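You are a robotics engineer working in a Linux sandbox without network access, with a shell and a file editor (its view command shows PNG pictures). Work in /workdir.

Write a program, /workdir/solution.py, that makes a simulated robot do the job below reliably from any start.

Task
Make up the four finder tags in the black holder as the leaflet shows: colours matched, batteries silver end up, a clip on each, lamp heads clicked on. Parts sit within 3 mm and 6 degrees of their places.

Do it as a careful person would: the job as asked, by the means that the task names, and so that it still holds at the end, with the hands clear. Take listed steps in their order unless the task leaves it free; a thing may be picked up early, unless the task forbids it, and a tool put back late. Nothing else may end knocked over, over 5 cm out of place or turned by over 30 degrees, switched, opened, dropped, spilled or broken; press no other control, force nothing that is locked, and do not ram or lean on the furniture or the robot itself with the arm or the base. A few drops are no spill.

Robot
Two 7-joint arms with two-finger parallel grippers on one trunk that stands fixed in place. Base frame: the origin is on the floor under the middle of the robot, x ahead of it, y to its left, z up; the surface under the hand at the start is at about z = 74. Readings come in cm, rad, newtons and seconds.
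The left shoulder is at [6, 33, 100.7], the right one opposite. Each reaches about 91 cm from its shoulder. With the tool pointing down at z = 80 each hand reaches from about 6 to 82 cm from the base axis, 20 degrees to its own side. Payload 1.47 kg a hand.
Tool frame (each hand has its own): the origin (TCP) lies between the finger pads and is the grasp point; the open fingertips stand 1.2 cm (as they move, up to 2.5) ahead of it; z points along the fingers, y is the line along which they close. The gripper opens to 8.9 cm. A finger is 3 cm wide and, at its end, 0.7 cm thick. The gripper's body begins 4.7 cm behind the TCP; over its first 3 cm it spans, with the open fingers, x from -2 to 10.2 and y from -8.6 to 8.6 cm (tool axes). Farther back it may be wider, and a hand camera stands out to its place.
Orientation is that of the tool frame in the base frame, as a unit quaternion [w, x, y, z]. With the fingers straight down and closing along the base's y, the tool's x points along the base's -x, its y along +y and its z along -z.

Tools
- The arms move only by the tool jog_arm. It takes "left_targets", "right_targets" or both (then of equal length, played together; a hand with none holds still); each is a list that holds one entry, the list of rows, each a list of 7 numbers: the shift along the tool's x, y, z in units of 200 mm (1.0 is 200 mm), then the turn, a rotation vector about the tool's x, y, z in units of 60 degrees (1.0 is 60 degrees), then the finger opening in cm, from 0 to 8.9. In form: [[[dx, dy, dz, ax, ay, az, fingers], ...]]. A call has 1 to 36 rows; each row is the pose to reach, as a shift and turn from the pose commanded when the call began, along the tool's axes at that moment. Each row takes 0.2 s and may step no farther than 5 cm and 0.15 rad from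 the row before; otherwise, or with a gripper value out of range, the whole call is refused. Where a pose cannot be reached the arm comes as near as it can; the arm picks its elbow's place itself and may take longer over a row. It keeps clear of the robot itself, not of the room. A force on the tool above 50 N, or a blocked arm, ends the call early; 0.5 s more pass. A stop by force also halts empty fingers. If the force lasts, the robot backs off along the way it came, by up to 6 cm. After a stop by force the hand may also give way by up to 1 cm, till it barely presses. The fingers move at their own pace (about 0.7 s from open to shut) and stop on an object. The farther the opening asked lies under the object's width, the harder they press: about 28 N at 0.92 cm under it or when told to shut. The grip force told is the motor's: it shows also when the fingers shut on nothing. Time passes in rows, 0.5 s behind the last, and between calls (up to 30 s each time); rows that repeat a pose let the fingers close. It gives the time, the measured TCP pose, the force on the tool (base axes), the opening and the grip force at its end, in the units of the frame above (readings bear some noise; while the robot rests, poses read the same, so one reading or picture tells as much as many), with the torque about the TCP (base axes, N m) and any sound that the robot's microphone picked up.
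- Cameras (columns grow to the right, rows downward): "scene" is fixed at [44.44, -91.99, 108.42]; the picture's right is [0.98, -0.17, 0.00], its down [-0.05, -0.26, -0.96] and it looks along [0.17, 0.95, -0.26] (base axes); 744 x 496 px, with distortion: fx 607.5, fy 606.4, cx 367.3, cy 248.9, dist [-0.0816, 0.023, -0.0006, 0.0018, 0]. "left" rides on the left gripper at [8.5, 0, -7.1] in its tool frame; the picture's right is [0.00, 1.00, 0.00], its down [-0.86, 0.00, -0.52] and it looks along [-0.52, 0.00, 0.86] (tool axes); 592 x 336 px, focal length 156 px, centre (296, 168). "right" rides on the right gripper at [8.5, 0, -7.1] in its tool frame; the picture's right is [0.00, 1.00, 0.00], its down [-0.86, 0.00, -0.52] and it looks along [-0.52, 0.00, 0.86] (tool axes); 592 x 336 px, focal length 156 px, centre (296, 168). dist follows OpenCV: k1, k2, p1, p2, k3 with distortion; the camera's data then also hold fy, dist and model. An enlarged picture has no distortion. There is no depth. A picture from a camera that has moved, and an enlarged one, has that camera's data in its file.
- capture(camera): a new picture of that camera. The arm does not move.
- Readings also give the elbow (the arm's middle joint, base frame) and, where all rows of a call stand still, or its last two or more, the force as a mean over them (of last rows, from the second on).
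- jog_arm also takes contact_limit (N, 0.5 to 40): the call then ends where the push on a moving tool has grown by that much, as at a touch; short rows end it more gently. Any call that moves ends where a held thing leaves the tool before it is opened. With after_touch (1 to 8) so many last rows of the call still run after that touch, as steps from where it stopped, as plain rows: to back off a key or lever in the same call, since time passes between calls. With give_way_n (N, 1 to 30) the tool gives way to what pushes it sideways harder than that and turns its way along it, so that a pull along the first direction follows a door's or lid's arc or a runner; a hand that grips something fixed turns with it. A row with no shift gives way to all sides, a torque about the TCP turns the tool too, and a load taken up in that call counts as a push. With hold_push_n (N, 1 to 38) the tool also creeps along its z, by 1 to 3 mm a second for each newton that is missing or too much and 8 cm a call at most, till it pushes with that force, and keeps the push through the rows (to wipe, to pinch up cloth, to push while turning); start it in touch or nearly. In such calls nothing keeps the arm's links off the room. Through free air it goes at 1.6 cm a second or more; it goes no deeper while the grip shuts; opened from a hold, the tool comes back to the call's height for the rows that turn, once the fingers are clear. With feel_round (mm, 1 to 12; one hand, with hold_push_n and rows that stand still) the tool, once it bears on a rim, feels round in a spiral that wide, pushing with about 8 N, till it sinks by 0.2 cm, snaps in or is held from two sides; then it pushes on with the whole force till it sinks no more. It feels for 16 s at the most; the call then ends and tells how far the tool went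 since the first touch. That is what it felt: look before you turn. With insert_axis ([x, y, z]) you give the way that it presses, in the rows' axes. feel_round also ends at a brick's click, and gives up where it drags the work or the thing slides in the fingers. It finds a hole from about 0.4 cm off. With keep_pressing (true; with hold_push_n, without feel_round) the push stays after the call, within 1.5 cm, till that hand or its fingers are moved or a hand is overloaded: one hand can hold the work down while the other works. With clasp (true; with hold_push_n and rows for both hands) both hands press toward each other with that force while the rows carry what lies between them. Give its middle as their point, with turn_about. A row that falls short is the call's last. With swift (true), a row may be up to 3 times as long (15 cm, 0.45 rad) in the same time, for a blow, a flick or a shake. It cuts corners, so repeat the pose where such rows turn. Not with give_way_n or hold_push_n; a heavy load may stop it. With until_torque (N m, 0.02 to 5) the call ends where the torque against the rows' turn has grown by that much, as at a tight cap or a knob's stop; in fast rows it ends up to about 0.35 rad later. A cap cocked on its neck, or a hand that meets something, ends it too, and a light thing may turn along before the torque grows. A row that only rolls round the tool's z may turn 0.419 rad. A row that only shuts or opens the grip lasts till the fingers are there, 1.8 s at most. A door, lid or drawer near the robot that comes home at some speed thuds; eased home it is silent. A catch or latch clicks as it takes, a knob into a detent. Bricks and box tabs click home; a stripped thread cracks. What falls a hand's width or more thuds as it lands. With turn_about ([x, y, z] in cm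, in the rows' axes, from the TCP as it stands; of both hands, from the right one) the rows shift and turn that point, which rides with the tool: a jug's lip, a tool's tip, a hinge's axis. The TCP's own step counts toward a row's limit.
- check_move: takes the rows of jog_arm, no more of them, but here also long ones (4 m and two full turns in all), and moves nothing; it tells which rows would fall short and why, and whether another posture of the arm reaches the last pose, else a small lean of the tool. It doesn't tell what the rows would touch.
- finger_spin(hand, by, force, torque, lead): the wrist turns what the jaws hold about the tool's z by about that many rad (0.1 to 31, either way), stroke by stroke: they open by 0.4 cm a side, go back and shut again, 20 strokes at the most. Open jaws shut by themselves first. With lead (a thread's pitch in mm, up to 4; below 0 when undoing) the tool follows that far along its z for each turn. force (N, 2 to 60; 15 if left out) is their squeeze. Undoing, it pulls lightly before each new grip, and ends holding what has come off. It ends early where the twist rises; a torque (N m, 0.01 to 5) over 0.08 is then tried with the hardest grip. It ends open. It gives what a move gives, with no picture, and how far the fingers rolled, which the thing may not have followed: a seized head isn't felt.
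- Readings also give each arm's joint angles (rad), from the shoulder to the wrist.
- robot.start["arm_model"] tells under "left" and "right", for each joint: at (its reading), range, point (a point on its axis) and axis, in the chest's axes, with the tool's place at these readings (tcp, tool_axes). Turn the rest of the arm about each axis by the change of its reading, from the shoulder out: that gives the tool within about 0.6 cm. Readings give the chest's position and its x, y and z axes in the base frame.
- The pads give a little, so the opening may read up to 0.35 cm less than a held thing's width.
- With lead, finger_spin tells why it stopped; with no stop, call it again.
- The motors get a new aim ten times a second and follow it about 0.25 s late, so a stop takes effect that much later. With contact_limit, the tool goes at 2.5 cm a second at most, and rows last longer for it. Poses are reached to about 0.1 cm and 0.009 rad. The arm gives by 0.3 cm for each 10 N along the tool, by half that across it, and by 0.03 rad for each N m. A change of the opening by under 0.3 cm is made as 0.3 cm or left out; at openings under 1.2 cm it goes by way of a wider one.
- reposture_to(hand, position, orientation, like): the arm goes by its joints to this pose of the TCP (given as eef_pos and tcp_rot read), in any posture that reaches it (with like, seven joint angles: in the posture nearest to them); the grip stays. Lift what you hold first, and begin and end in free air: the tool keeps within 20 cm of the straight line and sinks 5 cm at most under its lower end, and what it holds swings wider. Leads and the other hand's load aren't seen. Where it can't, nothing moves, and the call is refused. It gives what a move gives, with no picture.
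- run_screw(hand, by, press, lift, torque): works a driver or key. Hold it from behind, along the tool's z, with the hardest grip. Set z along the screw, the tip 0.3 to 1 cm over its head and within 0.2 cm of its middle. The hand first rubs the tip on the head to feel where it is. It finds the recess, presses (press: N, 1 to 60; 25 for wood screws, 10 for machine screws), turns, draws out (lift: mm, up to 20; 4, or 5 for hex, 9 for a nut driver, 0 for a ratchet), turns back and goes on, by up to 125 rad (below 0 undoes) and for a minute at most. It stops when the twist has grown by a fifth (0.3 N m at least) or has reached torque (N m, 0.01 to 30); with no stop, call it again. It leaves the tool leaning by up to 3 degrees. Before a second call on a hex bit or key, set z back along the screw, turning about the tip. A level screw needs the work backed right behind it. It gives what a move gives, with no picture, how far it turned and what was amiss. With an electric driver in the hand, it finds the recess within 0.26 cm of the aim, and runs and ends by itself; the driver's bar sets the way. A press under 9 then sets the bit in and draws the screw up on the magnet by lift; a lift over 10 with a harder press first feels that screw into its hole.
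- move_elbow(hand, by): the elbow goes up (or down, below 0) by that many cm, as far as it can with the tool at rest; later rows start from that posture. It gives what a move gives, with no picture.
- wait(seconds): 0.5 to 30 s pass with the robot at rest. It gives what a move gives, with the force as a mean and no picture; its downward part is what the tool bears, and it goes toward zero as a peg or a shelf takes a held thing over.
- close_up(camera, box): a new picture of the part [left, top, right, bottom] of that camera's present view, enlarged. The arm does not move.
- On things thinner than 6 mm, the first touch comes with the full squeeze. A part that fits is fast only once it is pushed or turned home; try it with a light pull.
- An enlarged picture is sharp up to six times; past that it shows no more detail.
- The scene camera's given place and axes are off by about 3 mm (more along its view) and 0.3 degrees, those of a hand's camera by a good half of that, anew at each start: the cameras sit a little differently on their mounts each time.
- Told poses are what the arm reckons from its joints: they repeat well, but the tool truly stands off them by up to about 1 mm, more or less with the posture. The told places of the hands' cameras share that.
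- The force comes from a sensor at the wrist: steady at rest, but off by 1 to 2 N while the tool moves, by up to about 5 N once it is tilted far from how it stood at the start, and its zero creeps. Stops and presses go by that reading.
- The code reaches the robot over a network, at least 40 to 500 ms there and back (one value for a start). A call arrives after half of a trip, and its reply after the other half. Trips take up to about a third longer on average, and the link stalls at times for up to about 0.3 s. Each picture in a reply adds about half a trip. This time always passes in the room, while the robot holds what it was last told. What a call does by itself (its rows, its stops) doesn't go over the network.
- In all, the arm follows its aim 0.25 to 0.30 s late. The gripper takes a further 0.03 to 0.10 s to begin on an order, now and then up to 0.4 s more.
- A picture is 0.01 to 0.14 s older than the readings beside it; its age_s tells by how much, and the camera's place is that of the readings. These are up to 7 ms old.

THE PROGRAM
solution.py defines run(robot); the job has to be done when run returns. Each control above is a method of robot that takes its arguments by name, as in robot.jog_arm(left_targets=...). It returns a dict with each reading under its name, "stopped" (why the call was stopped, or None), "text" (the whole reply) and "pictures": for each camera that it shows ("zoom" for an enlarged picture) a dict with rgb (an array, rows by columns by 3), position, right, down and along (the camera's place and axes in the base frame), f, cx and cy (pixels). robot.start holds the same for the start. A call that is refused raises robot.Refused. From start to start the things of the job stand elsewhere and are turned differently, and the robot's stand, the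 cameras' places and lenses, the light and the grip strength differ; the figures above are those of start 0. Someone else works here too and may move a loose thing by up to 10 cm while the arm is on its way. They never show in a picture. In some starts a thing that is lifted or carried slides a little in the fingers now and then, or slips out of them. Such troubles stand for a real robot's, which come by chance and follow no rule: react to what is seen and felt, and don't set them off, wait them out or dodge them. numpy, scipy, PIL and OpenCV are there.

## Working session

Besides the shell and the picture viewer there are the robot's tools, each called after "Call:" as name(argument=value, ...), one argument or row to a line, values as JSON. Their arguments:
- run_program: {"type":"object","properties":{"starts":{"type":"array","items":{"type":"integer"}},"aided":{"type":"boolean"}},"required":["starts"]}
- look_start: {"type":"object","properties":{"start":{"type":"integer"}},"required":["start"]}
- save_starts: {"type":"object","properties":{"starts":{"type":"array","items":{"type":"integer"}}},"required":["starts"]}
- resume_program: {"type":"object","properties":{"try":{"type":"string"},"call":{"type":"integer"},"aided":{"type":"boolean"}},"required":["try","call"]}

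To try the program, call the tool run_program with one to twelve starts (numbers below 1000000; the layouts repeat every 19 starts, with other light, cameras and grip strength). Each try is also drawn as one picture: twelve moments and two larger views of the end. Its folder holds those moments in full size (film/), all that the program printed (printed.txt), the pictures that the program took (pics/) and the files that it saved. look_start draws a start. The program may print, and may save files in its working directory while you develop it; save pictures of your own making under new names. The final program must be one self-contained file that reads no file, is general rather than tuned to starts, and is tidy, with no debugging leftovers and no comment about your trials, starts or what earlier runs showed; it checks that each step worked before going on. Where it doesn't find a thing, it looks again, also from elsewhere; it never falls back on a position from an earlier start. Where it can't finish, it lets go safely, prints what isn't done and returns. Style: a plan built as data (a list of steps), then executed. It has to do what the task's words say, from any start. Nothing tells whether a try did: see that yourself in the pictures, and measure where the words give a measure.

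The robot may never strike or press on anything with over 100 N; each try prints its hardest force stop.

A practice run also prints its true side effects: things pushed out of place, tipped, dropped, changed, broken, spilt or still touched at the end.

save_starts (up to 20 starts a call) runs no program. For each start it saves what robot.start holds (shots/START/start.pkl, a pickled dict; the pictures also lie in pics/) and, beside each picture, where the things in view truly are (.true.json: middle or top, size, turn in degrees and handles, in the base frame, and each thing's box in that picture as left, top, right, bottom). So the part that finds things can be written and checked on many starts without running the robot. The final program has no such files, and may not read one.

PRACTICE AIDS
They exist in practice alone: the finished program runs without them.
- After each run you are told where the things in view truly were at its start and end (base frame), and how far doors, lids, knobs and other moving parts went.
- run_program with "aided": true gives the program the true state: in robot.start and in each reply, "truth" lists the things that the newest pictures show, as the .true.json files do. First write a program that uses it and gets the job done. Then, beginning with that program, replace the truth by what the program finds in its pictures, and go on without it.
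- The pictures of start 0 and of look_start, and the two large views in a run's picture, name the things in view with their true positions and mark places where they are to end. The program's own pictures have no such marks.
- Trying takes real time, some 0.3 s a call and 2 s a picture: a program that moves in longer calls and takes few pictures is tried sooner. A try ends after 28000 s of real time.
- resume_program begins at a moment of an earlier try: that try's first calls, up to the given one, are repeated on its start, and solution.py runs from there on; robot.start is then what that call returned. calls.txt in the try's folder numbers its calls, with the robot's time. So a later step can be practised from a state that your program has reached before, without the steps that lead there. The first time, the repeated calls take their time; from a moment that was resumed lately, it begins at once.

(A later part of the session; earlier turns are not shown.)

```bash
cd /workdir && cat src/g_bench.py
```

```text
# ---------------------------------------------------------------- knowing the table and moving over it

SURVEY_SPOTS = ((0, 26), (-16, 26), (0, 3), (-16, 3), (-16, -20), (0, -20))
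SURVEY_SHIFTS = ((0, 0, 0), (-3, -14, 0), (-3, 14, 0), (5, 0, 0))
LOOKING_DOWN = frame(-EZ) @ turn(EY * 20 * DEG)
Load = namedtuple("Load", "part at width")


def box_round(point, radius):
    return point + radius * lattice(*[(-1, 1)] * 3) * 0.8


class Bench:
    """The two arms, and what is known of the things on the table."""

    def __init__(self, robot):
        self.robot = robot
        self.arms = [Arm(robot, side) for side in ("left", "right")]
        self.arm = self.load = self.ground = None
        self.holder, self.rack = Thing("holder", HOLDER), Thing("battery rack", RACK)
        self.fixtures = [self.holder, self.rack, Thing("peg board", PEG_BOARD)]
        self.parts = [Thing(f"{colour} {kind.name}", kind.shape, colour)
                      for kind in (BARRELS, HEADS) for colour in COLOURS]
        self.parts += [Thing(kind.name, kind.shape) for kind in (BATTERIES, CLIPS) for _ in COLOURS]

    def things(self, *without):
        return [thing for thing in self.fixtures + self.parts if thing.at is not None and thing not in without]

    def terrain(self, *without):
        return Terrain(self.ground, self.things(*without))

    def lose(self, part):
        note("lost", part.name)  #dev
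        if part.at is not None:
            part.last_seen = part.middle
        part.at, part.sure, part.tag = None, False, None

    # ---- moving

    def park(self, arm):
        arm.reposture(pose((25, 0, 102) + 55 * arm.outward, frame(-EZ)))

    def rise(self):
        """Straight up, till the hand may swing about freely."""
        arm = self.arm
        lift = max(self.terrain().lift(arm.tool[None], self.carried())[0] + 6,
                   self.ground.level + 16 - apply(arm.tool, self.carried())[:, 2].min())
        if lift > 0.5:
            arm.go(shifted(arm.tool, lift * EZ), pace=4.0, loosely=True)

    def use(self, arm):
        """Only one arm is over the table at a time.  Its camera is calibrated when it first gets there."""
        if arm is self.arm:
            return
        if self.arm:
            self.rise()
            self.park(self.arm)
        self.arm = arm
        if not arm.calibrated:
            self.travel(pose(self.holder.at[:3, 3] + (-17, 0, 22) + 18 * arm.outward, LOOKING_DOWN), loosely=True)
            arm.calibrate()
            arm.tint = arm.view().tint_at(apply(self.holder.at, lattice(np.arange(-20, 4, 0.5), range(-20, 21), [0])))

    def carried(self):
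        """Points on the hand and on what it holds, in the tool's frame."""
        points = hand_points(round(max(self.arm.opening, self.arm.width), 1))
        return np.vstack([points, apply(self.load.at, self.load.part.shape.points)]) if self.load else points

    def tallest(self):
        """How high a part may stand that someone has put in the way; a load is carried no higher than need be."""
        if not self.load:
            return BARREL_TOP
        return max((BARREL_TOP if part.at is None else part.points[:, 2].max() - self.ground.level
                    for part in self.parts if not part.tag and part is not self.load.part), default=0)

    def route(self, target):
        """Poses that lead to right above the target, at the lowest safe height."""
        arm, points = self.arm, self.carried()
        joints = arm.chain.solve(np.array([arm.tool, shifted(target, 3 * EZ)]))[0]
        distance, swing = gap(arm.tool, target)[0], np.abs(joints[1] - joints[0])
        shares = np.linspace(0, 1, int(max(distance / 2.5, swing.max() / 0.15)) + 2)
        route = np.array([between(arm.tool, target, share) for share in shares])
        if swing[6] > 1.5 or swing[4] > 0.8:
            swung = arm.chain.forward(joints[0] + np.outer(shares, joints[1] - joints[0]))[0]
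            route[1:-1, :3, :3] = swung[1:-1, :3, :3]
        unknown = self.tallest() if np.linalg.norm((target - arm.tool)[:2, 3]) > 12 else 0
        heights = route[:, 2, 3] + np.maximum(self.terrain().lift(route, points, unknown), 0)
        heights = np.max([heights, np.r_[heights[1:], 0], np.r_[0, heights[:-1]]], axis=0)
        route[:, 2, 3] = np.minimum(np.maximum.accumulate(heights), np.maximum.accumulate(heights[::-1])[::-1])
        return route

    def travel(self, target, loosely=False):
        """Up, across and down to the target.  A long way with an empty hand is gone by the joints."""
        arm = self.arm
        joints = arm.chain.solve(shifted(target, 3 * EZ)[None])[0][0]
        awkward = abs(arm.joints[2]) > 0.5 or abs(joints[0] - arm.joints[0]) > 0.45 or abs(joints[6]) > 2.2
        pace = 2.5 if self.load else 4.0
        if self.load or not awkward or gap(arm.tool, target)[0] < 3:
            with contextlib.suppress(FellShort):
                arm.go(*self.route(target), target, pace=pace)
                return
            note("  fell short; swing")  #dev
        self.swing_over(target)
        arm.go(*self.route(target), target, pace=pace, loosely=loosely)

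    def swing_over(self, target):
        """Get into the usual posture, in free air above the target."""
        self.rise()
        lift = max(self.route(target)[:, 2, 3].max() + 5 - target[2, 3],
                   self.ground.level + 16 - apply(target, self.carried())[:, 2].min())
        inward = unit((self.arm.chain.points[0] - target[:3, 3]) * (1, 1, 0))
        for more in (0, 7, 14):
            above = np.array([shifted(target, (lift + more) * EZ + back * inward) for back in range(0, 25, 4)])
            with contextlib.suppress(self.robot.Refused):
                self.arm.reposture(above[np.isfinite(self.arm.chain.solve(above)[1]).argmax()])
                return
            note("  swing refused")  #dev

    # ---- looking

    def viewpoint(self, point, distance, slants, target=None, unlike=None):
        """An arm and its tool pose for a look at a point, from a direction unlike a given one.

        How a fitted clip is turned shows best from the side of its tail.
        """
        lines = [np.sin(slant) * heading(angle) - np.cos(slant) * EZ for slant in np.array(slants) * DEG
                 for angle in (np.arange(0, 360, 30) * DEG if slant else [0])]
        others = self.things(target)
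        tools, costs = [], []
        for line in lines:
            eye = point - distance * line
            cost = 2 * abs(angle_between(line, -EZ) - slants[0] * DEG)
            if target:
                hiders = in_the_way(eye, point, target.shape.radius, others)
                cost += 6 * (1 - unhidden(eye, target.points[::23], hiders).mean())
            if target and target.tag and target.shape is CLIP:
                cost += 12 * max(abs(line @ self.holder.at[:3, 1]) - 0.3, 0)
            if unlike is not None:
                cost += 8 * max(40 * DEG - angle_between(line, unlike), 0)
            for roll, lean in itertools.product(np.arange(-90, 91, 30) * DEG, (8 * DEG, 24 * DEG)):
                rotation = frame(line, heading(roll)) @ turn(EY * lean)
                tools.append(pose(eye - rotation @ MOUNT[:3, 3], rotation))
                costs.append(cost + 0.8 * abs(roll) + 0.5 * lean)
        tools, costs = np.array(tools), np.array(costs)
        points = hand_points(WIDEST)[::3]
        costs += slant_cost(tools) + 20 * np.maximum(self.terrain().lift(tools, points), 0)
        costs += 20 * np.maximum(self.ground.level + 7.5 - tools[:, 2, 3] - 2.5 * tools[:, 2, 2], 0)
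        totals = np.array([costs + arm.chain.solve(tools)[1] + 1.5 * (arm is not self.arm) for arm in self.arms])
        side, best = np.unravel_index(totals.argmin(), totals.shape)
        if totals[side, best] > 25:
            raise OutOfReach("there is no place to look from")
        return self.arms[side], tools[best]

    def look_from(self, arm, tool):
        self.use(arm)
        self.travel(tool, loosely=True)

    def look_down(self, spots, size):
        """Views from high above of the stretches of table round some spots, as far as they can be reached."""
        for spot in spots:
            with contextlib.suppress(OutOfReach):
                self.look_from(*self.viewpoint(spot, 30, (0, 12, 24)))
                yield self.arm.view(spot + lattice([-size[0], size[0]], [-size[1], size[1]], [0]))

    def close_views(self, point, radius, target=None, slants=(25, 12, 38, 0)):
        """Two enlarged views of a place, from different sides."""
        views = []
        for _ in range(2):
            unlike = unit(point - views[0].eye) if views else None
            self.look_from(*self.viewpoint(point, 19.5, slants, target, unlike))
            views.append(self.arm.view(box_round(point, radius)))
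        return views

    def inspect(self, part):
        """Look closely at how a loose part lies; returns whether it is there."""
        spot, others, views = part.middle, self.things(part), []
        with contextlib.suppress(OutOfReach):
            views = self.close_views(spot, part.shape.radius + 1.5, part)
        quality, at = pin_down(part, views, spot, self.ground.level, others)
        if views and quality < CLEAR_FIT:
            quality, at = max((quality, at), judge(part, views, part.at, ANYHOW, 0.3, others), key=lambda item: item[0])
        if part.shape is CLIP and quality > FAIR_FIT:
            quality, at, plain = find_tail(part, views, at, others)
            if not plain:
                views += self.close_views(spot, part.shape.radius + 1.5, part, slants=(50, 38, 25))
                quality, at, _ = find_tail(part, views, at, others)
        note("inspect", part.name, quality, at)  #dev
        if quality > FAIR_FIT:
            part.at, part.sure = at, True
        else:
            self.lose(part)
        return part.at is not None

    def find(self, like, views, low, high):
        """Search a region for the missing parts like this one, and look closely where the views leave a doubt."""
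        missing = [part for part in self.parts if part.name == like.name and part.at is None]
        ground = self.ground
        spots = spots_of(like, views, low, high, ground.level, ground, self.things())[:6 + 2 * len(missing)]
        for top in (board.points for board in (self.holder, self.rack) if board.at is not None):
            spots += spots_of(like, views, top.min(axis=0), top.max(axis=0), top[:, 2].max(), ground, self.things())[:3]
        doubtful = []
        for spot in spots:
            quality, at = pin_down(like, views, spot, ground.level, self.things())
            note("find", like.name, spot, quality)  #dev
            if quality > CLEAR_FIT:
                missing.pop(0).at = at
            elif quality > 0.35:
                doubtful.append((quality, at))
            if not missing:
                return
        for _, at in sorted(doubtful, key=lambda item: -item[0])[:len(missing) + 2]:
            if missing and all(np.linalg.norm(apply(at, like.shape.middle) - part.middle) > 0.8
                               for part in self.parts if part.at is not None):
                missing[0].at = at
                if self.inspect(missing[0]):
                    missing.pop(0)
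                else:
                    missing[0].last_seen = None

    def find_stray(self, part, views, low, high):
        """A part that has rolled away may lie on a table beside this one."""
        ground, others = self.ground, self.things()
        for spot in spots_of(part, views, low, high, ground.level, None, others)[:4]:
            if not ground.top[ground.cells(spot)] and pin_down(part, views, spot, ground.level, others)[0] > FAIR_FIT:
                above = list(self.look_down(np.r_[spot[:2], ground.level] + lattice([0], [-4, 4], [0]), (15, 22)))
                quality, at = pin_down(part, above, spot, ground.level, others)
                note("stray", part.name, spot, quality, len(above))  #dev
                if quality > CLEAR_FIT and len(above) > 1:
                    part.at = at
                    ground.annex(above, self.things(), part)
                    return

    def find_holder(self):
        """Find the holder roughly in the first pictures, or else in new ones from elsewhere."""
        views = [arm.first_view for arm in self.arms]
        for arm, y in zip(self.arms[::-1] * 2 + [None], (-5, 10, -30, 35, None)):
            if self.place_holder(views, (25, -55), (95, 55)):
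                return
            if arm:
                arm.reposture(pose((45, y, START_LEVEL + 28), LOOKING_DOWN))
                views = [arm.view()]
                self.park(arm)
        raise Trouble("the holder is not to be seen")

    def place_holder(self, views, low, high):
        quality, at = search(self.holder, views, headings(HOLDER, np.eye(4), 4 * DEG), np.r_[low[:2], START_LEVEL],
                             np.r_[high[:2], START_LEVEL], 0.6, (1, 1, 0.3, 0.001, 0.001, 0.5), [])
        note("holder", quality, at)  #dev
        if quality > FAIR_FIT:
            self.holder.at = pose(at[:3, 3], frame(EZ, at[:3, 0]))
        return quality > FAIR_FIT

    def survey(self, shift=(0, 0, 0)):
        """Look over the whole table; the first time, also chart it."""
        spots = apply(self.holder.at, [(x, y, 0) for x, y in SURVEY_SPOTS]) + shift
        low, high = spots.min(axis=0) - (14, 14, 0), spots.max(axis=0) + (16, 22, 0)
        views, wide = [], []
        for view in self.look_down(spots, (14, 25)):
            views.append(view)
            if not self.ground.charted and view.eye[0] > spots[:, 0].mean():
                wide.append(self.arm.view())
        if self.ground.charted:
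            self.take_stock(views, low, high)
            for part in self.parts:
                if part.at is None and part.shape in ROUND:
                    self.find_stray(part, views, low, high)
            return
        if not self.place_holder(views, low, high):
            self.holder.at = None
            raise Trouble("the holder is not where it seemed to be")
        self.ground = Ground(self.holder)
        self.find_boards(views, low, high)
        self.ground.chart(views + wide, self.things())
        self.take_stock(views, low, high)
        self.ground.chart(views + wide, self.things())

    def take_stock(self, views, low, high):
        """Keep what still lies as known in these views, and search a region for the rest."""
        self.find_boards(views, low, high)
        for part in self.gone(views):
            self.lose(part)
        self.find_racked_batteries(views)
        for part in {part.name: part for part in self.parts if part.at is None}.values():
            self.find(part, views, low, high)

    def find_boards(self, views, low, high):
        """The battery rack and the peg board, unless they are seen to stand where they did."""
        spread, level = (1, 1, 0.05, 0.002, 0.002, 0.5), self.ground.level
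        for board in self.fixtures[1:]:
            known = self.things(board)
            if board.at is None or judge(board, views, board.at, spread, 0.2, known)[0] < FAIR_FIT:
                quality, at = search(board, views, headings(board.shape, np.eye(4), 5 * DEG)[:36],
                                     np.r_[low[:2], level], np.r_[high[:2], level], 0.5, spread, known, tries=3)
                note(board.name, quality, at)  #dev
                board.at = at if quality > (FAIR_FIT if board.at is None else CLEAR_FIT) else board.at

    def find_racked_batteries(self, views):
        batteries = [part for part in self.parts if part.shape is BATTERY]
        for y in ROW_PLACES if self.rack.at is not None else ():
            place = self.rack.at @ pose((0, y, RACK_FLOOR))
            missing = [part for part in batteries if part.at is None]
            if missing and all(part.at is None or shape_gap(BATTERY, part.at, place)[0] > 1 for part in batteries):
                flipped = place @ pose(BATTERY_TOP * EZ, turn(EX * np.pi))
                quality, at = best_fit(missing[0], views, (place, flipped), (0.1, 0.1, 0.05, 0.04, 0.04, 1), 0.15,
                                       self.things())
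                note("racked", quality, at)  #dev
                missing[0].at = at if quality > 0.4 else None

    def gone(self, views):
        """The loose parts in whose places the views show something else."""
        gone = []
        for part in self.parts:
            if part.at is not None and not part.tag:
                near = [view for view in views if view.scale(part.middle) > 6]
                paints, count = agreement(part, part.at, near, self.things(part))
                if count > 12 and paints < 0.3: note("  weak", part.name, paints, count)  #dev
                if count > 22 and paints < (0.1 if part.colour else -0.5):
                    gone.append(part)
        return gone

    def review(self):
        """Check in a wide view that the loose parts round the hand still lie where they did."""
        gone = self.gone([self.arm.view()])
        for part in gone:
            self.lose(part)
        if gone:
            raise Trouble(f"the {gone[0].name} has been moved")

    def find_lost(self):
        """Look for the parts that have gone, first round where they were and then everywhere."""
        for part in self.parts:
            if part.at is None and part.last_seen is not None:
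                spot, part.last_seen = np.r_[part.last_seen[:2], self.ground.level], None
                views = list(self.look_down(spot + lattice([-3], [-7, 7], [0]), (15, 22)))
                self.take_stock(views, spot - (15, 20, 0), spot + (15, 20, 0))
                if part.at is None:
                    self.survey()
```

```bash
cd /workdir && cat src/h_hands.py
```

```text
# ---------------------------------------------------------------- taking and fitting parts

HOVER, SQUEEZE = 4.5, 0.95
FIRM_PUSH, LONGEST_TURN = 30, 60 * DEG
UNMOVED = (0.3, 0.3, 0.06, 0.025, 0.025, 0.2)
SEATED = (0.15, 0.15, 0.06, 0.03, 0.03, 0.15)
PECKS = ((0, 0), (0, 0), (1, 0), (-1, 0), (0, 1), (0, -1), (2, 0), (-2, 0),
         (1, 1), (-1, -1), (1, -1), (-1, 1), (3, 0), (-3, 0), (2, 1), (-2, -1), (2, -1), (-2, 1), (0, 2), (0, -2))


def faces_handily(shape, at):
    """A lying part is best taken with its top away from the robot, a level clip with its tail toward it."""
    if abs(at[2, 2]) < 0.99:
        return at[0, 2] >= 0.45 * np.hypot(*at[:2, 2])
    return shape is not CLIP or at[0, 0] < 0.1


class Hands(Bench):
    """What the hands do with a part."""

    def fitted(self, kind, colour):
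        return next((part for part in self.parts if part.shape is kind.shape and part.tag == colour), None)

    def seat(self, kind, colour):
        """The thing that takes a part, and the part's final pose in that thing's frame."""
        if kind is BARRELS:
            return self.holder, pose((0, HOLE_PLACES[colour], HOLE_FLOOR))
        barrel = self.fitted(BARRELS, colour)
        if kind is CLIPS:
            return barrel, pose(BARREL_SHOULDER * EZ, turn(EZ * np.pi))
        return barrel, pose((BARREL_FLOOR if kind is BATTERIES else BARREL_SHOULDER + RING_HEIGHT) * EZ)

    def release_pose(self, kind, colour):
        """Where a part is let go; a battery slides the last stretch down its barrel."""
        base, place = self.seat(kind, colour)
        return base.at @ (pose((BARREL_TOP - kind.mouth) * EZ) if kind is BATTERIES else place)

    def terrain_round(self, part, at, *without):
        """The terrain for a hand on a part at a pose; it stays outside what a clip or head slips over."""
        inner = [other for other in self.parts if other.tag and other.at is not None and other.shape is not CLIP
                 and part.shape in (CLIP, HEAD) and np.linalg.norm((other.at - at)[:2, 3]) < 0.8]
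        return self.terrain(part, *inner, *without)

    def arm_costs(self):
        return {arm: 0.5 * (arm is not self.arm) for arm in self.arms}

    def options(self, part, *without, breadth=4000, terrain=None):
        return pick_options(part, terrain or self.terrain_round(part, part.at, *without), self.arm_costs(), breadth)

    # ---- taking

    def track(self, part, tool):
        """Check a part's pose from where the hand is, unless it is hidden; returns the tool pose that goes with it."""
        view = self.arm.view(box_round(part.middle, part.shape.radius + 0.6))
        at, support, count = fit([part.shape], [view], part.at, UNMOVED, 0.2, self.things(part))
        note("track", part.name, support, count, apply(at, part.shape.middle) - part.middle, gap(at, part.at)[1] / DEG)  #dev
        if count < FEW_EDGES:
            return tool
        if support < 0.4 or not same_pose(part.shape, at, part.at, 0.6, 12 * DEG):
            part.doubted = True
            raise Trouble(f"the {part.name} does not lie as it did")
        moved = at @ inverse(part.at) @ tool
        part.at = at
        return shifted(moved, max(tool[2, 3] - 0.03 - moved[2, 3], 0) * EZ)

    def pick(self, move):
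        arm, part, width = move.arm, move.part, move.grip.width
        self.use(arm)
        arm.width = width + move.slack
        self.travel(shifted(move.tool, HOVER * EZ))
        self.review()
        part.misses.append(move.tool)
        tool = self.track(part, move.tool)
        arm.go(shifted(tool, (HOVER - 0.5) * EZ))
        arm.follow(arm.line([shifted(tool, 0.6 * EZ)], 0.5) + arm.line_from(shifted(tool, 0.6 * EZ), [tool], 0.2),
                   contact_limit=6)
        if gap(arm.tool, tool)[0] > 0.3:
            part.doubted = True
            raise Trouble(f"the fingers met something beside the {part.name}")
        tool = self.track(part, tool)
        aside = (tool[:3, 3] - arm.tool[:3, 3]) @ tool[:3, 1]
        if abs(aside) > 0.06:
            arm.go(shifted(arm.tool, aside * tool[:3, 1]), pace=0.3)
        arm.set_fingers(width - SQUEEZE)
        held = inverse(arm.tool) @ part.at
        held = shifted(held, (apply(move.grip.part, part.shape.middle) - apply(held, part.shape.middle))[1] * EY)
        self.load, part.at, part.sure = Load(part, held, width), None, False
        if not width - 0.6 < arm.opening < width + 0.3:
            part.doubted = True
            self.let_go()
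            raise Trouble(f"the fingers did not close on the {part.name} as they should")
        part.misses.pop()
        self.measure_load()

    def holds(self):
        return self.arm.opening > self.load.width - 0.6

    def load_box(self):
        part, at, _ = self.load
        return box_round(apply(self.arm.tool @ at, part.shape.middle), part.shape.radius + 0.5)

    def measure_load(self, view=None, thorough=False):
        """Find how the held part sits in the fingers now; returns whether it was seen well."""
        part, at, width = self.load
        if not self.holds():
            raise Trouble(f"the {part.name} has slipped out of the fingers")
        view = view or self.arm.view(self.load_box())
        found = fit_held(part.shape, view, at, self.things(), thorough)
        note("load", part.name, found.support, found.count, apply(found.at, part.shape.middle) - apply(at, part.shape.middle), turn_vector(found.at[:3, :3] @ at[:3, :3].T) / DEG, held_truth(view, part, found.at))  #dev
        seen = found.support > 0.45 and found.count > FEW_EDGES
        if seen:
            self.load = Load(part, found.at, width)
        return seen

    def let_go(self):
        """Open the fingers a little and go straight up."""
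        arm, (part, at, width) = self.arm, self.load
        part.at, self.load = arm.tool @ at, None
        arm.set_fingers(max(width, arm.opening) + 0.8)
        arm.go(shifted(arm.tool, 1.5 * EZ), shifted(arm.tool, 5.5 * EZ), pace=1.2, loosely=True)

    # ---- putting aside

    def free_places(self, part, rests=None, height=0.05):
        """Poses in which to let a part go over a free stretch of the table; its first two rests are the handy ones."""
        ground = self.ground
        room = ground.room(self.things(part))[::10, ::10]
        spots = ground.corner + np.dstack([*np.meshgrid(*map(np.arange, room.shape[::-1])), 0 * room])
        scores = np.minimum(room, 6) - 0.04 * np.linalg.norm(spots - apply(self.holder.at, (-18, 0, 0)), axis=2)
        handy = [at for rest in rests or RESTS[part.shape][:2] for at in headings(part.shape, rest, 30 * DEG)
                 if faces_handily(part.shape, at)]
        places = []
        for _ in range(3):
            spot = spots[np.unravel_index(scores.argmax(), scores.shape)]
            scores[np.linalg.norm(spots - spot, axis=2) < 9] = -9
            places += [spun(part.shape, shifted(at, spot + height * EZ), 30) for at in handy]
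        return np.concatenate(places)

    def put_aside(self, goals):
        """Put the held part down at one of the goals, or else just as it hangs from the hand.

        It is let go a little above the table if the fingers are in the way.
        """
        arm, (part, at, width), terrain = self.arm, self.load, self.terrain()
        hanging = self.free_places(part, [resting(part.shape, at[2, :3])])
        for places, raised in itertools.product((goals, hanging), (0, 0.3, 0.8, 1.6)):
            cost, index = best_setting(arm, at, width, places + pose(raised * EZ) - np.eye(4), terrain)
            if np.isfinite(cost):
                break
        else:
            raise Trouble(f"there is no way to put the {part.name} down")
        self.travel(shifted(places[index] @ inverse(at), (2.5 + raised) * EZ))
        self.measure_load(thorough=True)
        tool = places[index] @ inverse(self.load.at)
        lowest = apply(tool, hand_points(round(arm.opening, 1)))[:, 2].min()
        tool = shifted(tool, max(self.ground.level + 0.2 - lowest, 0) * EZ)
        arm.go(shifted(tool, 1.2 * EZ), pace=1.0)
        arm.follow(arm.line([tool], 0.15), contact_limit=4)
        part.asides += 1
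        part.doubted = True
        self.let_go()

    def push(self, move):
        """Slide a part that the fingers can't get round into the open."""
        arm, part = move.arm, move.part
        self.use(arm)
        arm.width = 0
        self.travel(shifted(move.tool, HOVER * EZ))
        self.review()
        part.asides += 1
        part.sure, part.doubted = False, True
        arm.follow(arm.line([move.tool], 0.3), contact_limit=4)
        if gap(arm.tool, move.tool)[0] < 0.5:
            arm.nudge(move.shift, 0.25, contact_limit=5)
            part.at = shifted(part.at, (arm.tool - move.tool)[:3, 3] * (1, 1, 0) - 0.5 * unit(move.shift))
            arm.nudge(-0.6 * unit(move.shift))
        arm.go(shifted(arm.tool, 6 * EZ), pace=1.2, loosely=True)

    # ---- fitting

    def stand_off(self, tool, base, mouth):
        """A tool pose near the given one that shows the base clearly, and the held part against the bare table."""
        part, at, width = self.load
        back = unit(np.cross(tool[:3, 1], EZ))
        poses = np.array([shifted(tool, up * EZ + away * back + side * tool[:3, 1])
                          for up, away, side in itertools.product((0, 3), (5, 0, -3, -6, -9), (0, -5, 5))])
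        poses[:, 2, 3] += np.maximum(self.terrain().lift(poses, self.carried()), 0)
        costs = self.arm.chain.solve(poses)[1] + 0.1 * np.linalg.norm(poses[:, :3, 3] - tool[:3, 3], axis=1)
        for k, at_tool in enumerate(poses):
            eye, load = (at_tool @ self.arm.mount)[:3, 3], Thing("load", part.shape, at=at_tool @ at)
            hand = Thing("hand", hand_shape(round(width, 1)), at=at_tool)
            edges = apply(base.at, base.shape.edges(apply(inverse(base.at), eye))[0])
            edges = edges[np.linalg.norm(edges - mouth, axis=1) < 4.5]
            hiders = [hand, load] + in_the_way(eye, mouth, 3, self.things(base))
            costs[k] += 6 * (1 - unhidden(eye, edges, hiders).mean())
            rays = load.points[::17] - eye
            behind = eye + rays * ((self.ground.level - eye[2]) / np.minimum(rays[:, 2:], -0.1))
            bare = self.ground.bare[self.ground.cells(behind)] & unhidden(eye, behind, [self.holder])
            costs[k] += 2.5 * (1 - bare.mean()) + 2 * angle_between(eye - mouth, EZ)
        note("  stand off", poses[costs.argmin()][:3, 3] - tool[:3, 3], costs.min())  #dev
        return poses[costs.argmin()]

    def measure_base(self, base, view, least):
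        """Find where the holder or a barrel stands, as this camera sees it from here; returns whether it does."""
        part, at, _ = self.load
        others = self.things(base) + [Thing("load", part.shape, at=view.tool @ at)]
        found = fit_closely(base, view, SEATED[:3] + (0.002, 0.002, 0.003) if base is self.holder else SEATED, others)
        note("base", base.name, found.support, found.count, apply(found.at, base.shape.middle) - base.middle, found.at[:2, 2] / DEG)  #dev
        if found.support < least or found.count < 25:
            return False
        base.at, base.seen_from = found.at if base is self.holder else self.upright(found.at), view.eye
        return True

    def upright(self, at):
        """A barrel's pose, turned about its axis so that it faces as the holder does."""
        return pose(at[:3, 3], frame(at[:3, 2], self.holder.at[:3, 0]))

    def best_spin(self, kind, colour, inertia):
        """How a held part is best turned about its axis when it is fitted."""
        part, at, width = self.load
        goal = self.release_pose(kind, colour)
        goals = spun(kind.shape, goal)
        cost, index = best_setting(self.arm, at, width, goals, self.terrain_round(part, goal), inertia)
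        note("  setting", cost, index)  #dev
        if not np.isfinite(cost):
            raise Trouble(f"the {part.name} can't be fitted as it is held")
        return inverse(goal) @ goals[index]

    def insert(self, kind, colour):
        """Bring the held part over its seat, feel it in and let go."""
        arm, part, base = self.arm, self.load.part, self.seat(kind, colour)[0]
        goal = self.release_pose(kind, colour) @ self.best_spin(kind, colour, 0.1)
        mouth, clear = apply(goal, kind.mouth * EZ), kind.mouth + kind.overhang + 1
        self.travel(self.stand_off(shifted(goal @ inverse(self.load.at), clear * EZ), base, mouth))
        if not self.measure_load(thorough=True):
            raise Trouble(f"it is not clear how the {part.name} is held")
        if not self.measure_base(base, arm.view(box_round(mouth - 1.5 * EZ, 4.5 if kind is BARRELS else 3.2)), 0.45):
            base.doubted = True
            raise Trouble(f"the {base.name} is not where it was")
        spin = self.best_spin(kind, colour, 1.5)
        goal = self.release_pose(kind, colour) @ spin
        tool = goal @ inverse(self.load.at)
        self.travel(shifted(tool, clear * goal[:3, 2]))
        if arm.follow(arm.line([shifted(tool, (kind.mouth + 0.4) * goal[:3, 2])], 0.2), contact_limit=4):
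            arm.nudge(0.4 * goal[:3, 2])
        arm.snapped, rims = False, []
        for offset in PECKS:
            rim = max(rims, default=kind.mouth - 0.1)
            short = self.peck(kind, colour, spin, offset, np.clip(kind.mouth - rim, -0.3, 0.5))
            if short < min(rim - 0.3, 0.45):
                break
            rims.append(short)
            arm.nudge(max(kind.mouth + 0.35 - short, 0.3) * goal[:3, 2], 0.2)
        else:
            raise Trouble(f"the {part.name} did not go in")
        part.tag = colour
        self.let_go()
        part.clicked = kind is HEADS and arm.snapped

    def peck(self, kind, colour, spin, offset, deeper):
        """Aim anew from just over the seat, and try it lightly; returns how far short of its place the part stops.

        offset is a trial shift along and across the line of sight, in units of the part's play.
        A seat whose rim is felt deeper than it was seen also lies farther along the line of sight.
        """
        arm, part, base = self.arm, self.load.part, self.seat(kind, colour)[0]
        mouth = apply(self.release_pose(kind, colour), kind.mouth * EZ)
        view = arm.view(np.vstack([self.load_box(), box_round(mouth - EZ, 2.5)]))
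        if not self.measure_load(view):
            raise Trouble(f"it is not clear how the {part.name} is held")
        self.measure_base(base, view, 0.6)
        goal = self.release_pose(kind, colour) @ spin
        axes = frame(goal[:3, 2], mouth - base.seen_from)
        farther = deeper * np.tan(min(angle_between(base.seen_from - mouth, axes[:, 2]), 35 * DEG))
        axis, aside = axes[:, 2], axes[:, :2] @ (kind.play * np.array(offset) + (farther, 0))
        tool = shifted(goal @ inverse(self.load.at), aside)

        def short():
            return (arm.tool - tool)[:3, 3] @ axis

        arm.align(shifted(tool, max(short(), kind.mouth + 0.3) * axis), axis)
        note("  start error", offset, (arm.tool - tool)[:3, 3] @ axes, gap(arm.tool, tool)[1] / DEG)  #dev
        beyond = 0 if kind is BATTERIES else 0.35
        arm.nudge(-(short() + beyond) * axis, 0.1, contact_limit=kind.touch)
        note("  short", (arm.tool - tool)[:3, 3] @ axes)  #dev
        if 0.3 < short() < kind.mouth - 0.45:
            arm.nudge(-(short() + beyond) * axis, 0.1, contact_limit=10)
            note("  short after push", (arm.tool - tool)[:3, 3] @ axes)  #dev
        if not self.holds():
            raise Trouble(f"the {part.name} has slipped out of the fingers")
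        return short()

    def press_pose(self, head):
        """An arm, and the tool pose at which its shut fingertips touch the top of a head."""
        top, tools, costs = apply(head.at, HEAD_TOP * EZ), [], []
        for angle, lean in itertools.product(np.arange(0, 360, 30) * DEG, np.array([0, 12, -12, 24, -24, 36]) * DEG):
            rotation = frame(-EZ, heading(angle)) @ turn(EY * lean)
            lower_edge = -np.sign(round(rotation[2, 0], 3))
            tools.append(pose(top - rotation @ (lower_edge, 0, tip_reach(0)), rotation))
            costs.append(8 * abs(lean))
        tools = np.array(tools)
        raised = tools + pose(EZ) - np.eye(4)
        costs += self.terrain().cost(raised, hand_points(0))
        totals = np.array([costs + arm.chain.solve(raised)[1] + 1.5 * (arm is not self.arm) for arm in self.arms])
        side, best = np.unravel_index(totals.argmin(), totals.shape)
        if not np.isfinite(totals[side, best]):
            raise OutOfReach(f"the {head.name} can't be pressed from above")
        return self.arms[side], tools[best]

    def click(self, head):
        """Press a head from above with the shut fingertips, ever harder till it snaps home."""
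        arm, touching = self.press_pose(head)
        self.use(arm)
        arm.width, arm.snapped = 0, False
        self.travel(shifted(touching, EZ))
        unloaded = arm.force[2]
        arm.nudge(-1.8 * EZ, 0.15, contact_limit=3)
        for _ in range(20):
            head.clicked = arm.snapped or arm.force[2] - unloaded > FIRM_PUSH
            height = arm.tool[2, 3] - touching[2, 3]
            if head.clicked or height < -0.8:
                break
            arm.follow([shifted(touching, (height - 0.35) * EZ)] * 2)
        note("  pressed down", arm.snapped, arm.force, (arm.tool - touching)[:3, 3], touching)  #dev
        arm.go(shifted(arm.tool, 6 * EZ), pace=1.0, loosely=True)

    def twist(self, clip):
        """By how much a clip at this pose is turned from having its tail over the colour patch."""
        tail = -clip[:3, 0] @ self.holder.at[:3, :3]
        return np.arctan2(tail[1], tail[0])

    def straighten(self, clip):
        """Turn a fitted clip round its barrel's neck, or the whole tag once its head is on."""
        part = self.fitted(HEADS, clip.tag) or clip
        terrain = self.terrain_round(part, part.at)

        def turned(tool, at):
            return turned_about(tool, at[:3, 3], -np.clip(self.twist(at), -LONGEST_TURN, LONGEST_TURN) * EZ)

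        def cost(move):
            end = turned(move.tool, clip.at)[None]
            return move.cost + terrain.cost(end, hand_points(3.4))[0] + move.arm.chain.solve(end)[1][0]

        moves = [move for move in self.options(part) if move.grip.part[2, 2] < -0.6 and not move.grip.rough]
        if not moves:
            raise OutOfReach("a clip can't be straightened")
        self.pick(min(moves[:40], key=cost))
        arm = self.arm
        end = turned(arm.aim, arm.tool @ self.load.at if part is clip else clip.at)
        arm.follow(arm.line([end], 0.5), contact_limit=15)
        self.let_go()
```

```bash
cd /workdir && cat src/i_job.py; cat dev/t11.py; cat dev/sub.py; cat dev/exp_stray.py
```

```text
# ---------------------------------------------------------------- the job

EASY, HARD, DEAREST = 5.0, 9.0, 22.0
MOST_TWIST = 3.5 * DEG
MOST_ASIDES, ROUNDS = 7, 24
Step = namedtuple("Step", "action kind colour patient", defaults=(None, None, True))


class Later(Exception):
    """A step is best left till others have made room."""


class Hopeless(Exception):
    """Trying a step again will not help."""


class Job(Hands):
    """The steps of the job.  An action does the next thing that its step needs, and tells whether it is done."""

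    # ---- choosing what to take, and how

    def loose(self, kind, colour):
        """The parts that would do for a tag; the table is searched till there is one."""
        for shift in SURVEY_SHIFTS + (None,):
            parts = [part for part in self.parts if part.shape is kind.shape and part.at is not None
                     and not part.tag and part.colour in (None, colour)]
            if parts:
                return parts
            if shift:
                self.survey(shift)
        raise Hopeless(f"no {kind.name} for the {colour} tag is to be seen")

    def choose(self, kind, colour, patient):
        """The next move for a step, and whether it fits the part or only puts one aside."""
        goal = self.release_pose(kind, colour)
        parts = sorted(self.loose(kind, colour), key=lambda part: gap(part.at, goal)[0] - 100 * part.sure)
        best, options = None, {}
        for part in parts:
            options[part] = self.options(part, breadth=900 if patient else 4000)
            best = self.fitting(part, options[part], goal, best.cost if best else DEAREST) or best
            if best and best.cost < EASY:
                return best, True
        note("  not easy", best and best.cost, [len(o) and round(float(o[0].cost), 1) for o in options.values()])  #dev
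        if patient:
            raise Later()
        aside = None
        for part in parts:
            limit = aside.cost if aside else best.cost - 4 if best else DEAREST
            move = self.aside(part, options[part], limit, anyhow=not best)
            if move:
                after, move = self.steer(move, goal)
                aside = move if not best or after < best.cost - 2 else aside
        cost = (aside or best).cost if aside or best else DEAREST
        if cost > HARD:
            aside = self.clear_round(parts, goal, cost - 3) or self.push_free(parts, cost - HARD) or aside
        if not (aside or best):
            for part in parts:
                part.doubted = True
            raise Trouble(f"there is no way to take a {kind.name} for the {colour} tag")
        return (aside, False) if aside else (best, True)

    def fitting(self, part, options, goal, limit):
        """The best move by which a part is fitted straight away."""
        exact = [move for move in options if not move.grip.rough]
        return best_move(exact, spun(part.shape, goal), self.terrain_round(part, goal), limit)

    def aside(self, part, options, limit, anyhow=False):
        """The best move that lays a part down handily.

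        If anyhow, it may also be let go early, turned only part of the way, or just taken to where there is room.
        """
        if not options or part.asides >= MOST_ASIDES:
            return None
        ways = [(None, 0.05, 0)]
        if anyhow:
            ways += [(None, 0.8, 3), ([resting(part.shape, -part.at[2, :3])], 0.05, 6 + 3 * part.asides)]
            ways += [(RESTS[CLIP][:5], height, 4 + 3 * height) for height in (0.8, 1.6) if part.shape is CLIP]
        best = None
        for rests, height, extra in ways:
            move = best_move(options, self.free_places(part, rests, height), self.terrain(part), limit - extra)
            if move:
                best, limit = move, move.cost + extra
        return best

    def steer(self, move, goal):
        """What it will cost to fit a part once a move has put it aside, and that move without its dead ends."""
        part, places, terrain = move.part, move.goals, self.terrain(move.part)
        after = DEAREST
        for tried in range(12 if part.shape in ROUND else 1):
            cost, index = best_setting(move.arm, move.grip.part, move.grip.width, places, terrain)
            if tried and cost > EASY:
                break
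            laid = Thing(part.name, part.shape, part.colour, places[index])
            then = self.fitting(part, self.options(laid, part), goal, after)
            if then:
                after, move = then.cost, move._replace(goals=places)
            places = places[[not same_pose(part.shape, at, laid.at, 0.5, 5 * DEG) for at in places]]
            if after < HARD or not len(places):
                break
        return after, move

    def neighbours(self, point, radius):
        """The loose parts round a point, the nearest first."""
        distances = {part: np.linalg.norm((part.middle - point)[:2]) for part in self.parts
                     if part.at is not None and not part.tag and part.shape is not BATTERY}
        return sorted((part for part in distances if distances[part] < radius), key=distances.get)

    def clear_round(self, parts, goal, limit):
        """A move that takes away a loose part, if one of these could then be had for less than limit."""
        for part in parts:
            near = [other for other in self.neighbours(part.middle, 8) if other is not part]
            freed = self.options(part, *near) if near else []
            if self.fitting(part, freed, goal, limit) or self.aside(part, freed, limit):
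                for other in near:
                    move = self.aside(other, self.options(other), limit)
                    if move:
                        return move
        return None

    def push_free(self, parts, limit):
        """A push that brings one of these parts into the open, if it costs less than limit."""
        pushes = [best_push(part, self.things(part), self.ground, self.arm_costs())
                  for part in parts if part.asides < MOST_ASIDES]
        return min((push for push in pushes if push and push.cost < limit), key=lambda push: push.cost, default=None)

    def clear_hole(self, colour, patient):
        """A move that takes away a clip or a head which a tag in this hole would box in."""
        tags = {other: Thing("tag", TAG_ROOM, at=self.holder.at @ pose(HOLE_PLACES[other] * EY))
                for other in COLOURS if other == colour or self.fitted(BARRELS, other)}
        barrels = [part for part in self.parts if part.shape is BARREL]
        for part in self.neighbours(tags[colour].middle, 8):
            if part.shape is not BARREL:
                terrain = Terrain(self.ground, self.things(part, *barrels) + list(tags.values()))
                later = self.aside(part, self.options(part, terrain=terrain), DEAREST)
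                cost = later.cost if later else DEAREST
                note("  near the hole", part.name, cost)  #dev
                move = self.aside(part, self.options(part), cost - 1.5) if cost > EASY else None
                if move:
                    return move
                if not later and patient:
                    raise Later()
        return None

    # ---- checking

    def verify(self, part, view=None):
        """See that a fitted part sits as it should, and mend what can be mended in place."""
        kind, colour = KINDS[part.shape], part.tag
        base, place = self.seat(kind, colour)
        part.at = home = base.at @ place
        part.sure, others = False, self.things(part)

        def is_home(quality, at):
            off = (at - home)[:3, 3] if kind is CLIPS else apply(at, part.shape.middle) - part.middle
            note("verify", part.name, quality, off, self.twist(at) / DEG if kind is CLIPS else "")  #dev
            return quality > 0.42 and np.hypot(*off[:2]) < 0.45 and abs(off[2]) < (0.9 if kind is BATTERIES else 0.45)

        def is_twisted(at):
            return kind is CLIPS and abs(self.twist(at)) > MOST_TWIST

        def measure(views, heights):
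            starts = [shifted(home, up * EZ) for up in heights]
            quality, at = best_fit(part, views, starts, (0.15, 0.15, 0.2, 0.03, 0.03, 0.2), 0.2, others)
            return find_tail(part, views, at, others) if kind is CLIPS else (quality, at, True)

        quality, at, plain = measure([view or self.arm.view(box_round(part.middle, part.shape.radius + 1))], [0])
        if not (is_home(quality, at) and plain) or is_twisted(at):
            views = self.close_views(part.middle, part.shape.radius + 2, part, slants=(40, 30, 50, 15))
            quality, at, _ = measure(views, np.arange(0, kind.mouth + 0.8, 0.35))
            if not is_home(quality, at):
                fault = f"the {kind.name} does not sit in the {colour} tag"
                if any(other.clicked for other in self.parts if other.tag == colour):
                    raise Hopeless(fault)
                cocked = pin_down(part, views, part.middle, part.points[:, 2].min() - 0.3, others)
                quality, at = max((quality, at), cocked, key=lambda item: item[0])
                for other in self.parts:
                    if other is part or (kind is BARRELS and other.tag == colour):
                        self.lose(other)
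                if quality > 0.45:
                    part.at, part.sure = at, True
                raise Trouble(fault)
        part.at = self.upright(at) if kind is BARRELS else at
        part.sure = part.clicked if kind is HEADS else not is_twisted(at)
        if not part.sure:
            part.mends += 1
            if part.mends > 6:
                raise Hopeless(f"the {kind.name} of the {colour} tag can't be set right")
            (self.click if kind is HEADS else self.straighten)(part)

    # ---- after trouble

    def recover(self):
        """Free the hand, and learn how things lie now."""
        if self.load:
            self.free_hand()
        if self.holder.doubted:
            self.holder.doubted = self.ground.charted = False
            self.survey()
        for part in self.parts:
            doubted, part.doubted = part.doubted and part.at is not None, False
            if doubted and part.tag:
                self.verify(part)
            elif doubted:
                self.inspect(part)
        self.find_lost()

    def free_hand(self):
        arm, (part, at, width) = self.arm, self.load
        arm.follow([arm.tool] * 2)
        if part.tag:
            self.let_go()
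        elif self.holds():
            arm.go(shifted(arm.tool, 3 * EZ), pace=0.5, loosely=True)
            self.put_aside(self.free_places(part))
        else:
            fell, kind, self.load = arm.tool @ at, KINDS[part.shape], None
            arm.set_fingers(width + 0.8)
            arm.go(shifted(arm.tool, 4 * EZ), loosely=True)
            part.last_seen = fell[:3, 3]
            for colour in [part.colour] if part.colour else COLOURS:
                if self.ready(kind, colour) and not self.fitted(kind, colour) \
                        and np.linalg.norm((fell - self.release_pose(kind, colour))[:2, 3]) < 1.5:
                    part.tag = colour
                    self.verify(part)

    # ---- the actions

    def look_round(self, step):
        if self.holder.at is None:
            self.arm = None
            for arm in self.arms:
                self.park(arm)
            self.find_holder()
            self.ground = Ground(self.holder)
        self.survey()
        return True

    def ready(self, kind, colour):
        """Whether a tag is ready for a part: a head shuts it for good, so all else must be there first."""
        before = {BARREL: [], HEAD: [BARRELS, BATTERIES, CLIPS]}.get(kind.shape, [BARRELS])
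        return self.holder.at is not None and all(self.fitted(other, colour) for other in before)

    def fit(self, step):
        kind, colour = step.kind, step.colour
        if not self.ready(kind, colour):
            raise Hopeless(f"the {colour} tag is not ready for its {kind.name}")
        part = self.fitted(kind, colour)
        if part:
            self.verify(part)
            return part.sure
        move = self.clear_hole(colour, step.patient) if kind is BARRELS else None
        move, fits = (move, False) if move else self.choose(kind, colour, step.patient)
        if move.part.shape is CLIP and not move.part.sure:
            self.inspect(move.part)
            return False
        if isinstance(move, Push):
            note("PUSH", colour, move.part.name, move.arm.side, move.cost, move.tool, move.shift)  #dev
            self.push(move)
            return False
        note("MOVE", colour, move.part.name, move.arm.side, "fit" if fits else "aside", move.cost, move.tool, "lean", np.degrees(np.arctan2(move.grip.part[0, 2], -move.grip.part[2, 2])), move.slack, "spin", np.degrees(np.arcsin(move.grip.part[1, 0])))  #dev
        self.pick(move)
        if fits:
            self.insert(kind, colour)
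        else:
            self.put_aside(move.goals)
        return False

    def check(self, step):
        """Look at a tag that should be made up as far as a kind of part, and make good what it lacks."""
        kinds = list(KINDS.values())
        kinds = kinds[:kinds.index(step.kind) + 1]
        for kind in kinds:
            if not self.fitted(kind, step.colour):
                self.fit(Step(Job.fit, kind, step.colour, patient=False))
                return False
        shown = [self.fitted(kind, step.colour) for kind in kinds[-2:]]
        clip = self.fitted(CLIPS, step.colour)
        self.look_from(*self.viewpoint(clip.middle, 19.5, (40, 30, 50, 15), clip))
        view = self.arm.view(np.vstack([box_round(part.middle, part.shape.radius + 0.5) for part in shown]))
        for part in shown:
            self.verify(part, view)
            if not part.sure:
                return False
        return True

    def carry_out(self, step):
        troubles = []
        for _ in range(ROUNDS):
            try:
                self.recover()
                if step.action(self, step):
                    return
            except (Later, Hopeless):
                raise
            except Exception as trouble:
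                note("TROUBLE", trouble, "" if isinstance(trouble, Trouble) else "BUG " + traceback.format_exc())  #dev
                troubles.append(str(trouble)[:100])
                if troubles.count(troubles[-1]) > 4:
                    raise Hopeless(troubles[-1]) from trouble
                print(f"{troubles[-1]}; trying again")
        raise Hopeless("a step went wrong too often")

    def withdraw(self):
        """Put down what is still held, and take the hands away from the work."""
            if self.load:
                self.free_hand()
        with contextlib.suppress(Trouble, self.robot.Refused):
            if self.load:
                self.arm.nudge(-30 * EZ, 0.5, contact_limit=4)
                self.let_go()
            if self.arm:
                self.rise()
                self.look_from(*self.viewpoint(self.holder.middle, 38, (25, 12, 38)))

    def report(self):
        lacking = [f"{kind.name} of the {colour} tag" for colour in COLOURS for kind in KINDS.values()
                   if not (self.fitted(kind, colour) and self.fitted(kind, colour).sure)]
        print("Not done: " + ", ".join(lacking) if lacking else "All four tags are made up.")


# A battery that has fallen over is taken last, so the batteries end at the red tag, which a level hand reaches best.
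PLAN = ([Step(Job.look_round)]
        + [Step(Job.fit, BARRELS, colour) for colour in COLOURS]
        + [Step(Job.fit, BATTERIES, colour) for colour in reversed(COLOURS)]
        + [Step(Job.fit, CLIPS, colour) for colour in COLOURS]
        + [Step(Job.check, CLIPS, colour) for colour in COLOURS]
        + [Step(Job.fit, HEADS, colour) for colour in COLOURS]
        + [Step(Job.check, HEADS, colour) for colour in COLOURS])


def execute(job, plan):
    """Carry out the steps in order; one that is put off goes behind the others of its stage."""
    steps = list(plan)
    while steps:
        step = steps.pop(0)
        try:
            job.carry_out(step)
        except Later:
            stage = sum(other.action is step.action and other.kind is step.kind for other in steps)
            steps.insert(stage, step._replace(patient=False))
        except Hopeless as reason:
            note("HOPELESS", reason)  #dev
            print(reason)


def run(robot):
    job = Job(robot)
    DEV['job'] = job  #dev
    try:
        execute(job, PLAN)
    finally:
        job.withdraw()
        job.report()
exec(open('/workdir/dev/lib.py').read())
def offline(run,n):
    global RESUME; RESUME=run
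    class R: start=pickle.load(open('/workdir/runs/%s/start.pkl'%run,'rb')); now=start; Refused=Exception
    return restore(R,n)
def sub(p,*pairs):
    s=open(p).read()
    for a,b in pairs:
        assert s.count(a)==1,(p,a,s.count(a))
        s=s.replace(a,b)
    open(p,'w').write(s)
def strand(job, step):
    """Lay a part on the neighbouring table and forget it."""
    part = next(p for p in job.parts if p.shape is step.kind.shape and p.colour == step.colour)
    if DEV.get('stranded' + part.name): return True
    g = job.ground
    rows = np.flatnonzero(g.top[:, 280]); edge = g.corner[1] + rows[0] * CELL
    spot = np.array([job.holder.at[0, 3] - 21, edge - 4 - int(job.holder.at[1, 3]) % 7, g.level])
    note('EDGE', edge, spot)
    keep = g.clutter.copy(); g.clutter[:rows[0] + 20, :420] = 0
    try:
        places = np.concatenate([spun(part.shape, shifted(at, spot + 0.05 * EZ), 30) for at in headings(part.shape, RESTS[part.shape][0], 45 * DEG)[2:7]])
        move = best_move(job.options(part), places, job.terrain(part), 40)
        job.pick(move); job.put_aside(move.goals); job.rise()
        job.look_from(*job.viewpoint(job.holder.middle, 30, (0, 12, 24)))
    finally:
        g.clutter = keep
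    DEV['stranded' + part.name] = True
    part.doubted = False; job.lose(part)
    return True
def topple(job, step):
    """Let a battery go aslant over the table."""
    if DEV.get('toppled'): return True
    move, fits = job.choose(BATTERIES, 'blue', False); part = move.part
    job.pick(move)
    spot = job.free_places(part)[0][:3, 3].copy(); spot[2] = job.ground.level
    rotation = turn(heading(spot[1]) * 25 * DEG) @ job.arm.tool[:3, :3]
    tool = pose(spot + 0.5 * EZ - rotation @ job.load.at[:3, 3], rotation)
    job.travel(tool); job.let_go(); DEV['toppled'] = True; job.lose(part)
    return True
PLAN = PLAN[:5] + [Step(topple)] + PLAN[5:9] + [Step(strand, HEADS, 'green'), Step(Job.fit, CLIPS, 'green'), Step(Job.fit, HEADS, 'green'), Step(Job.check, HEADS, 'green')]
```

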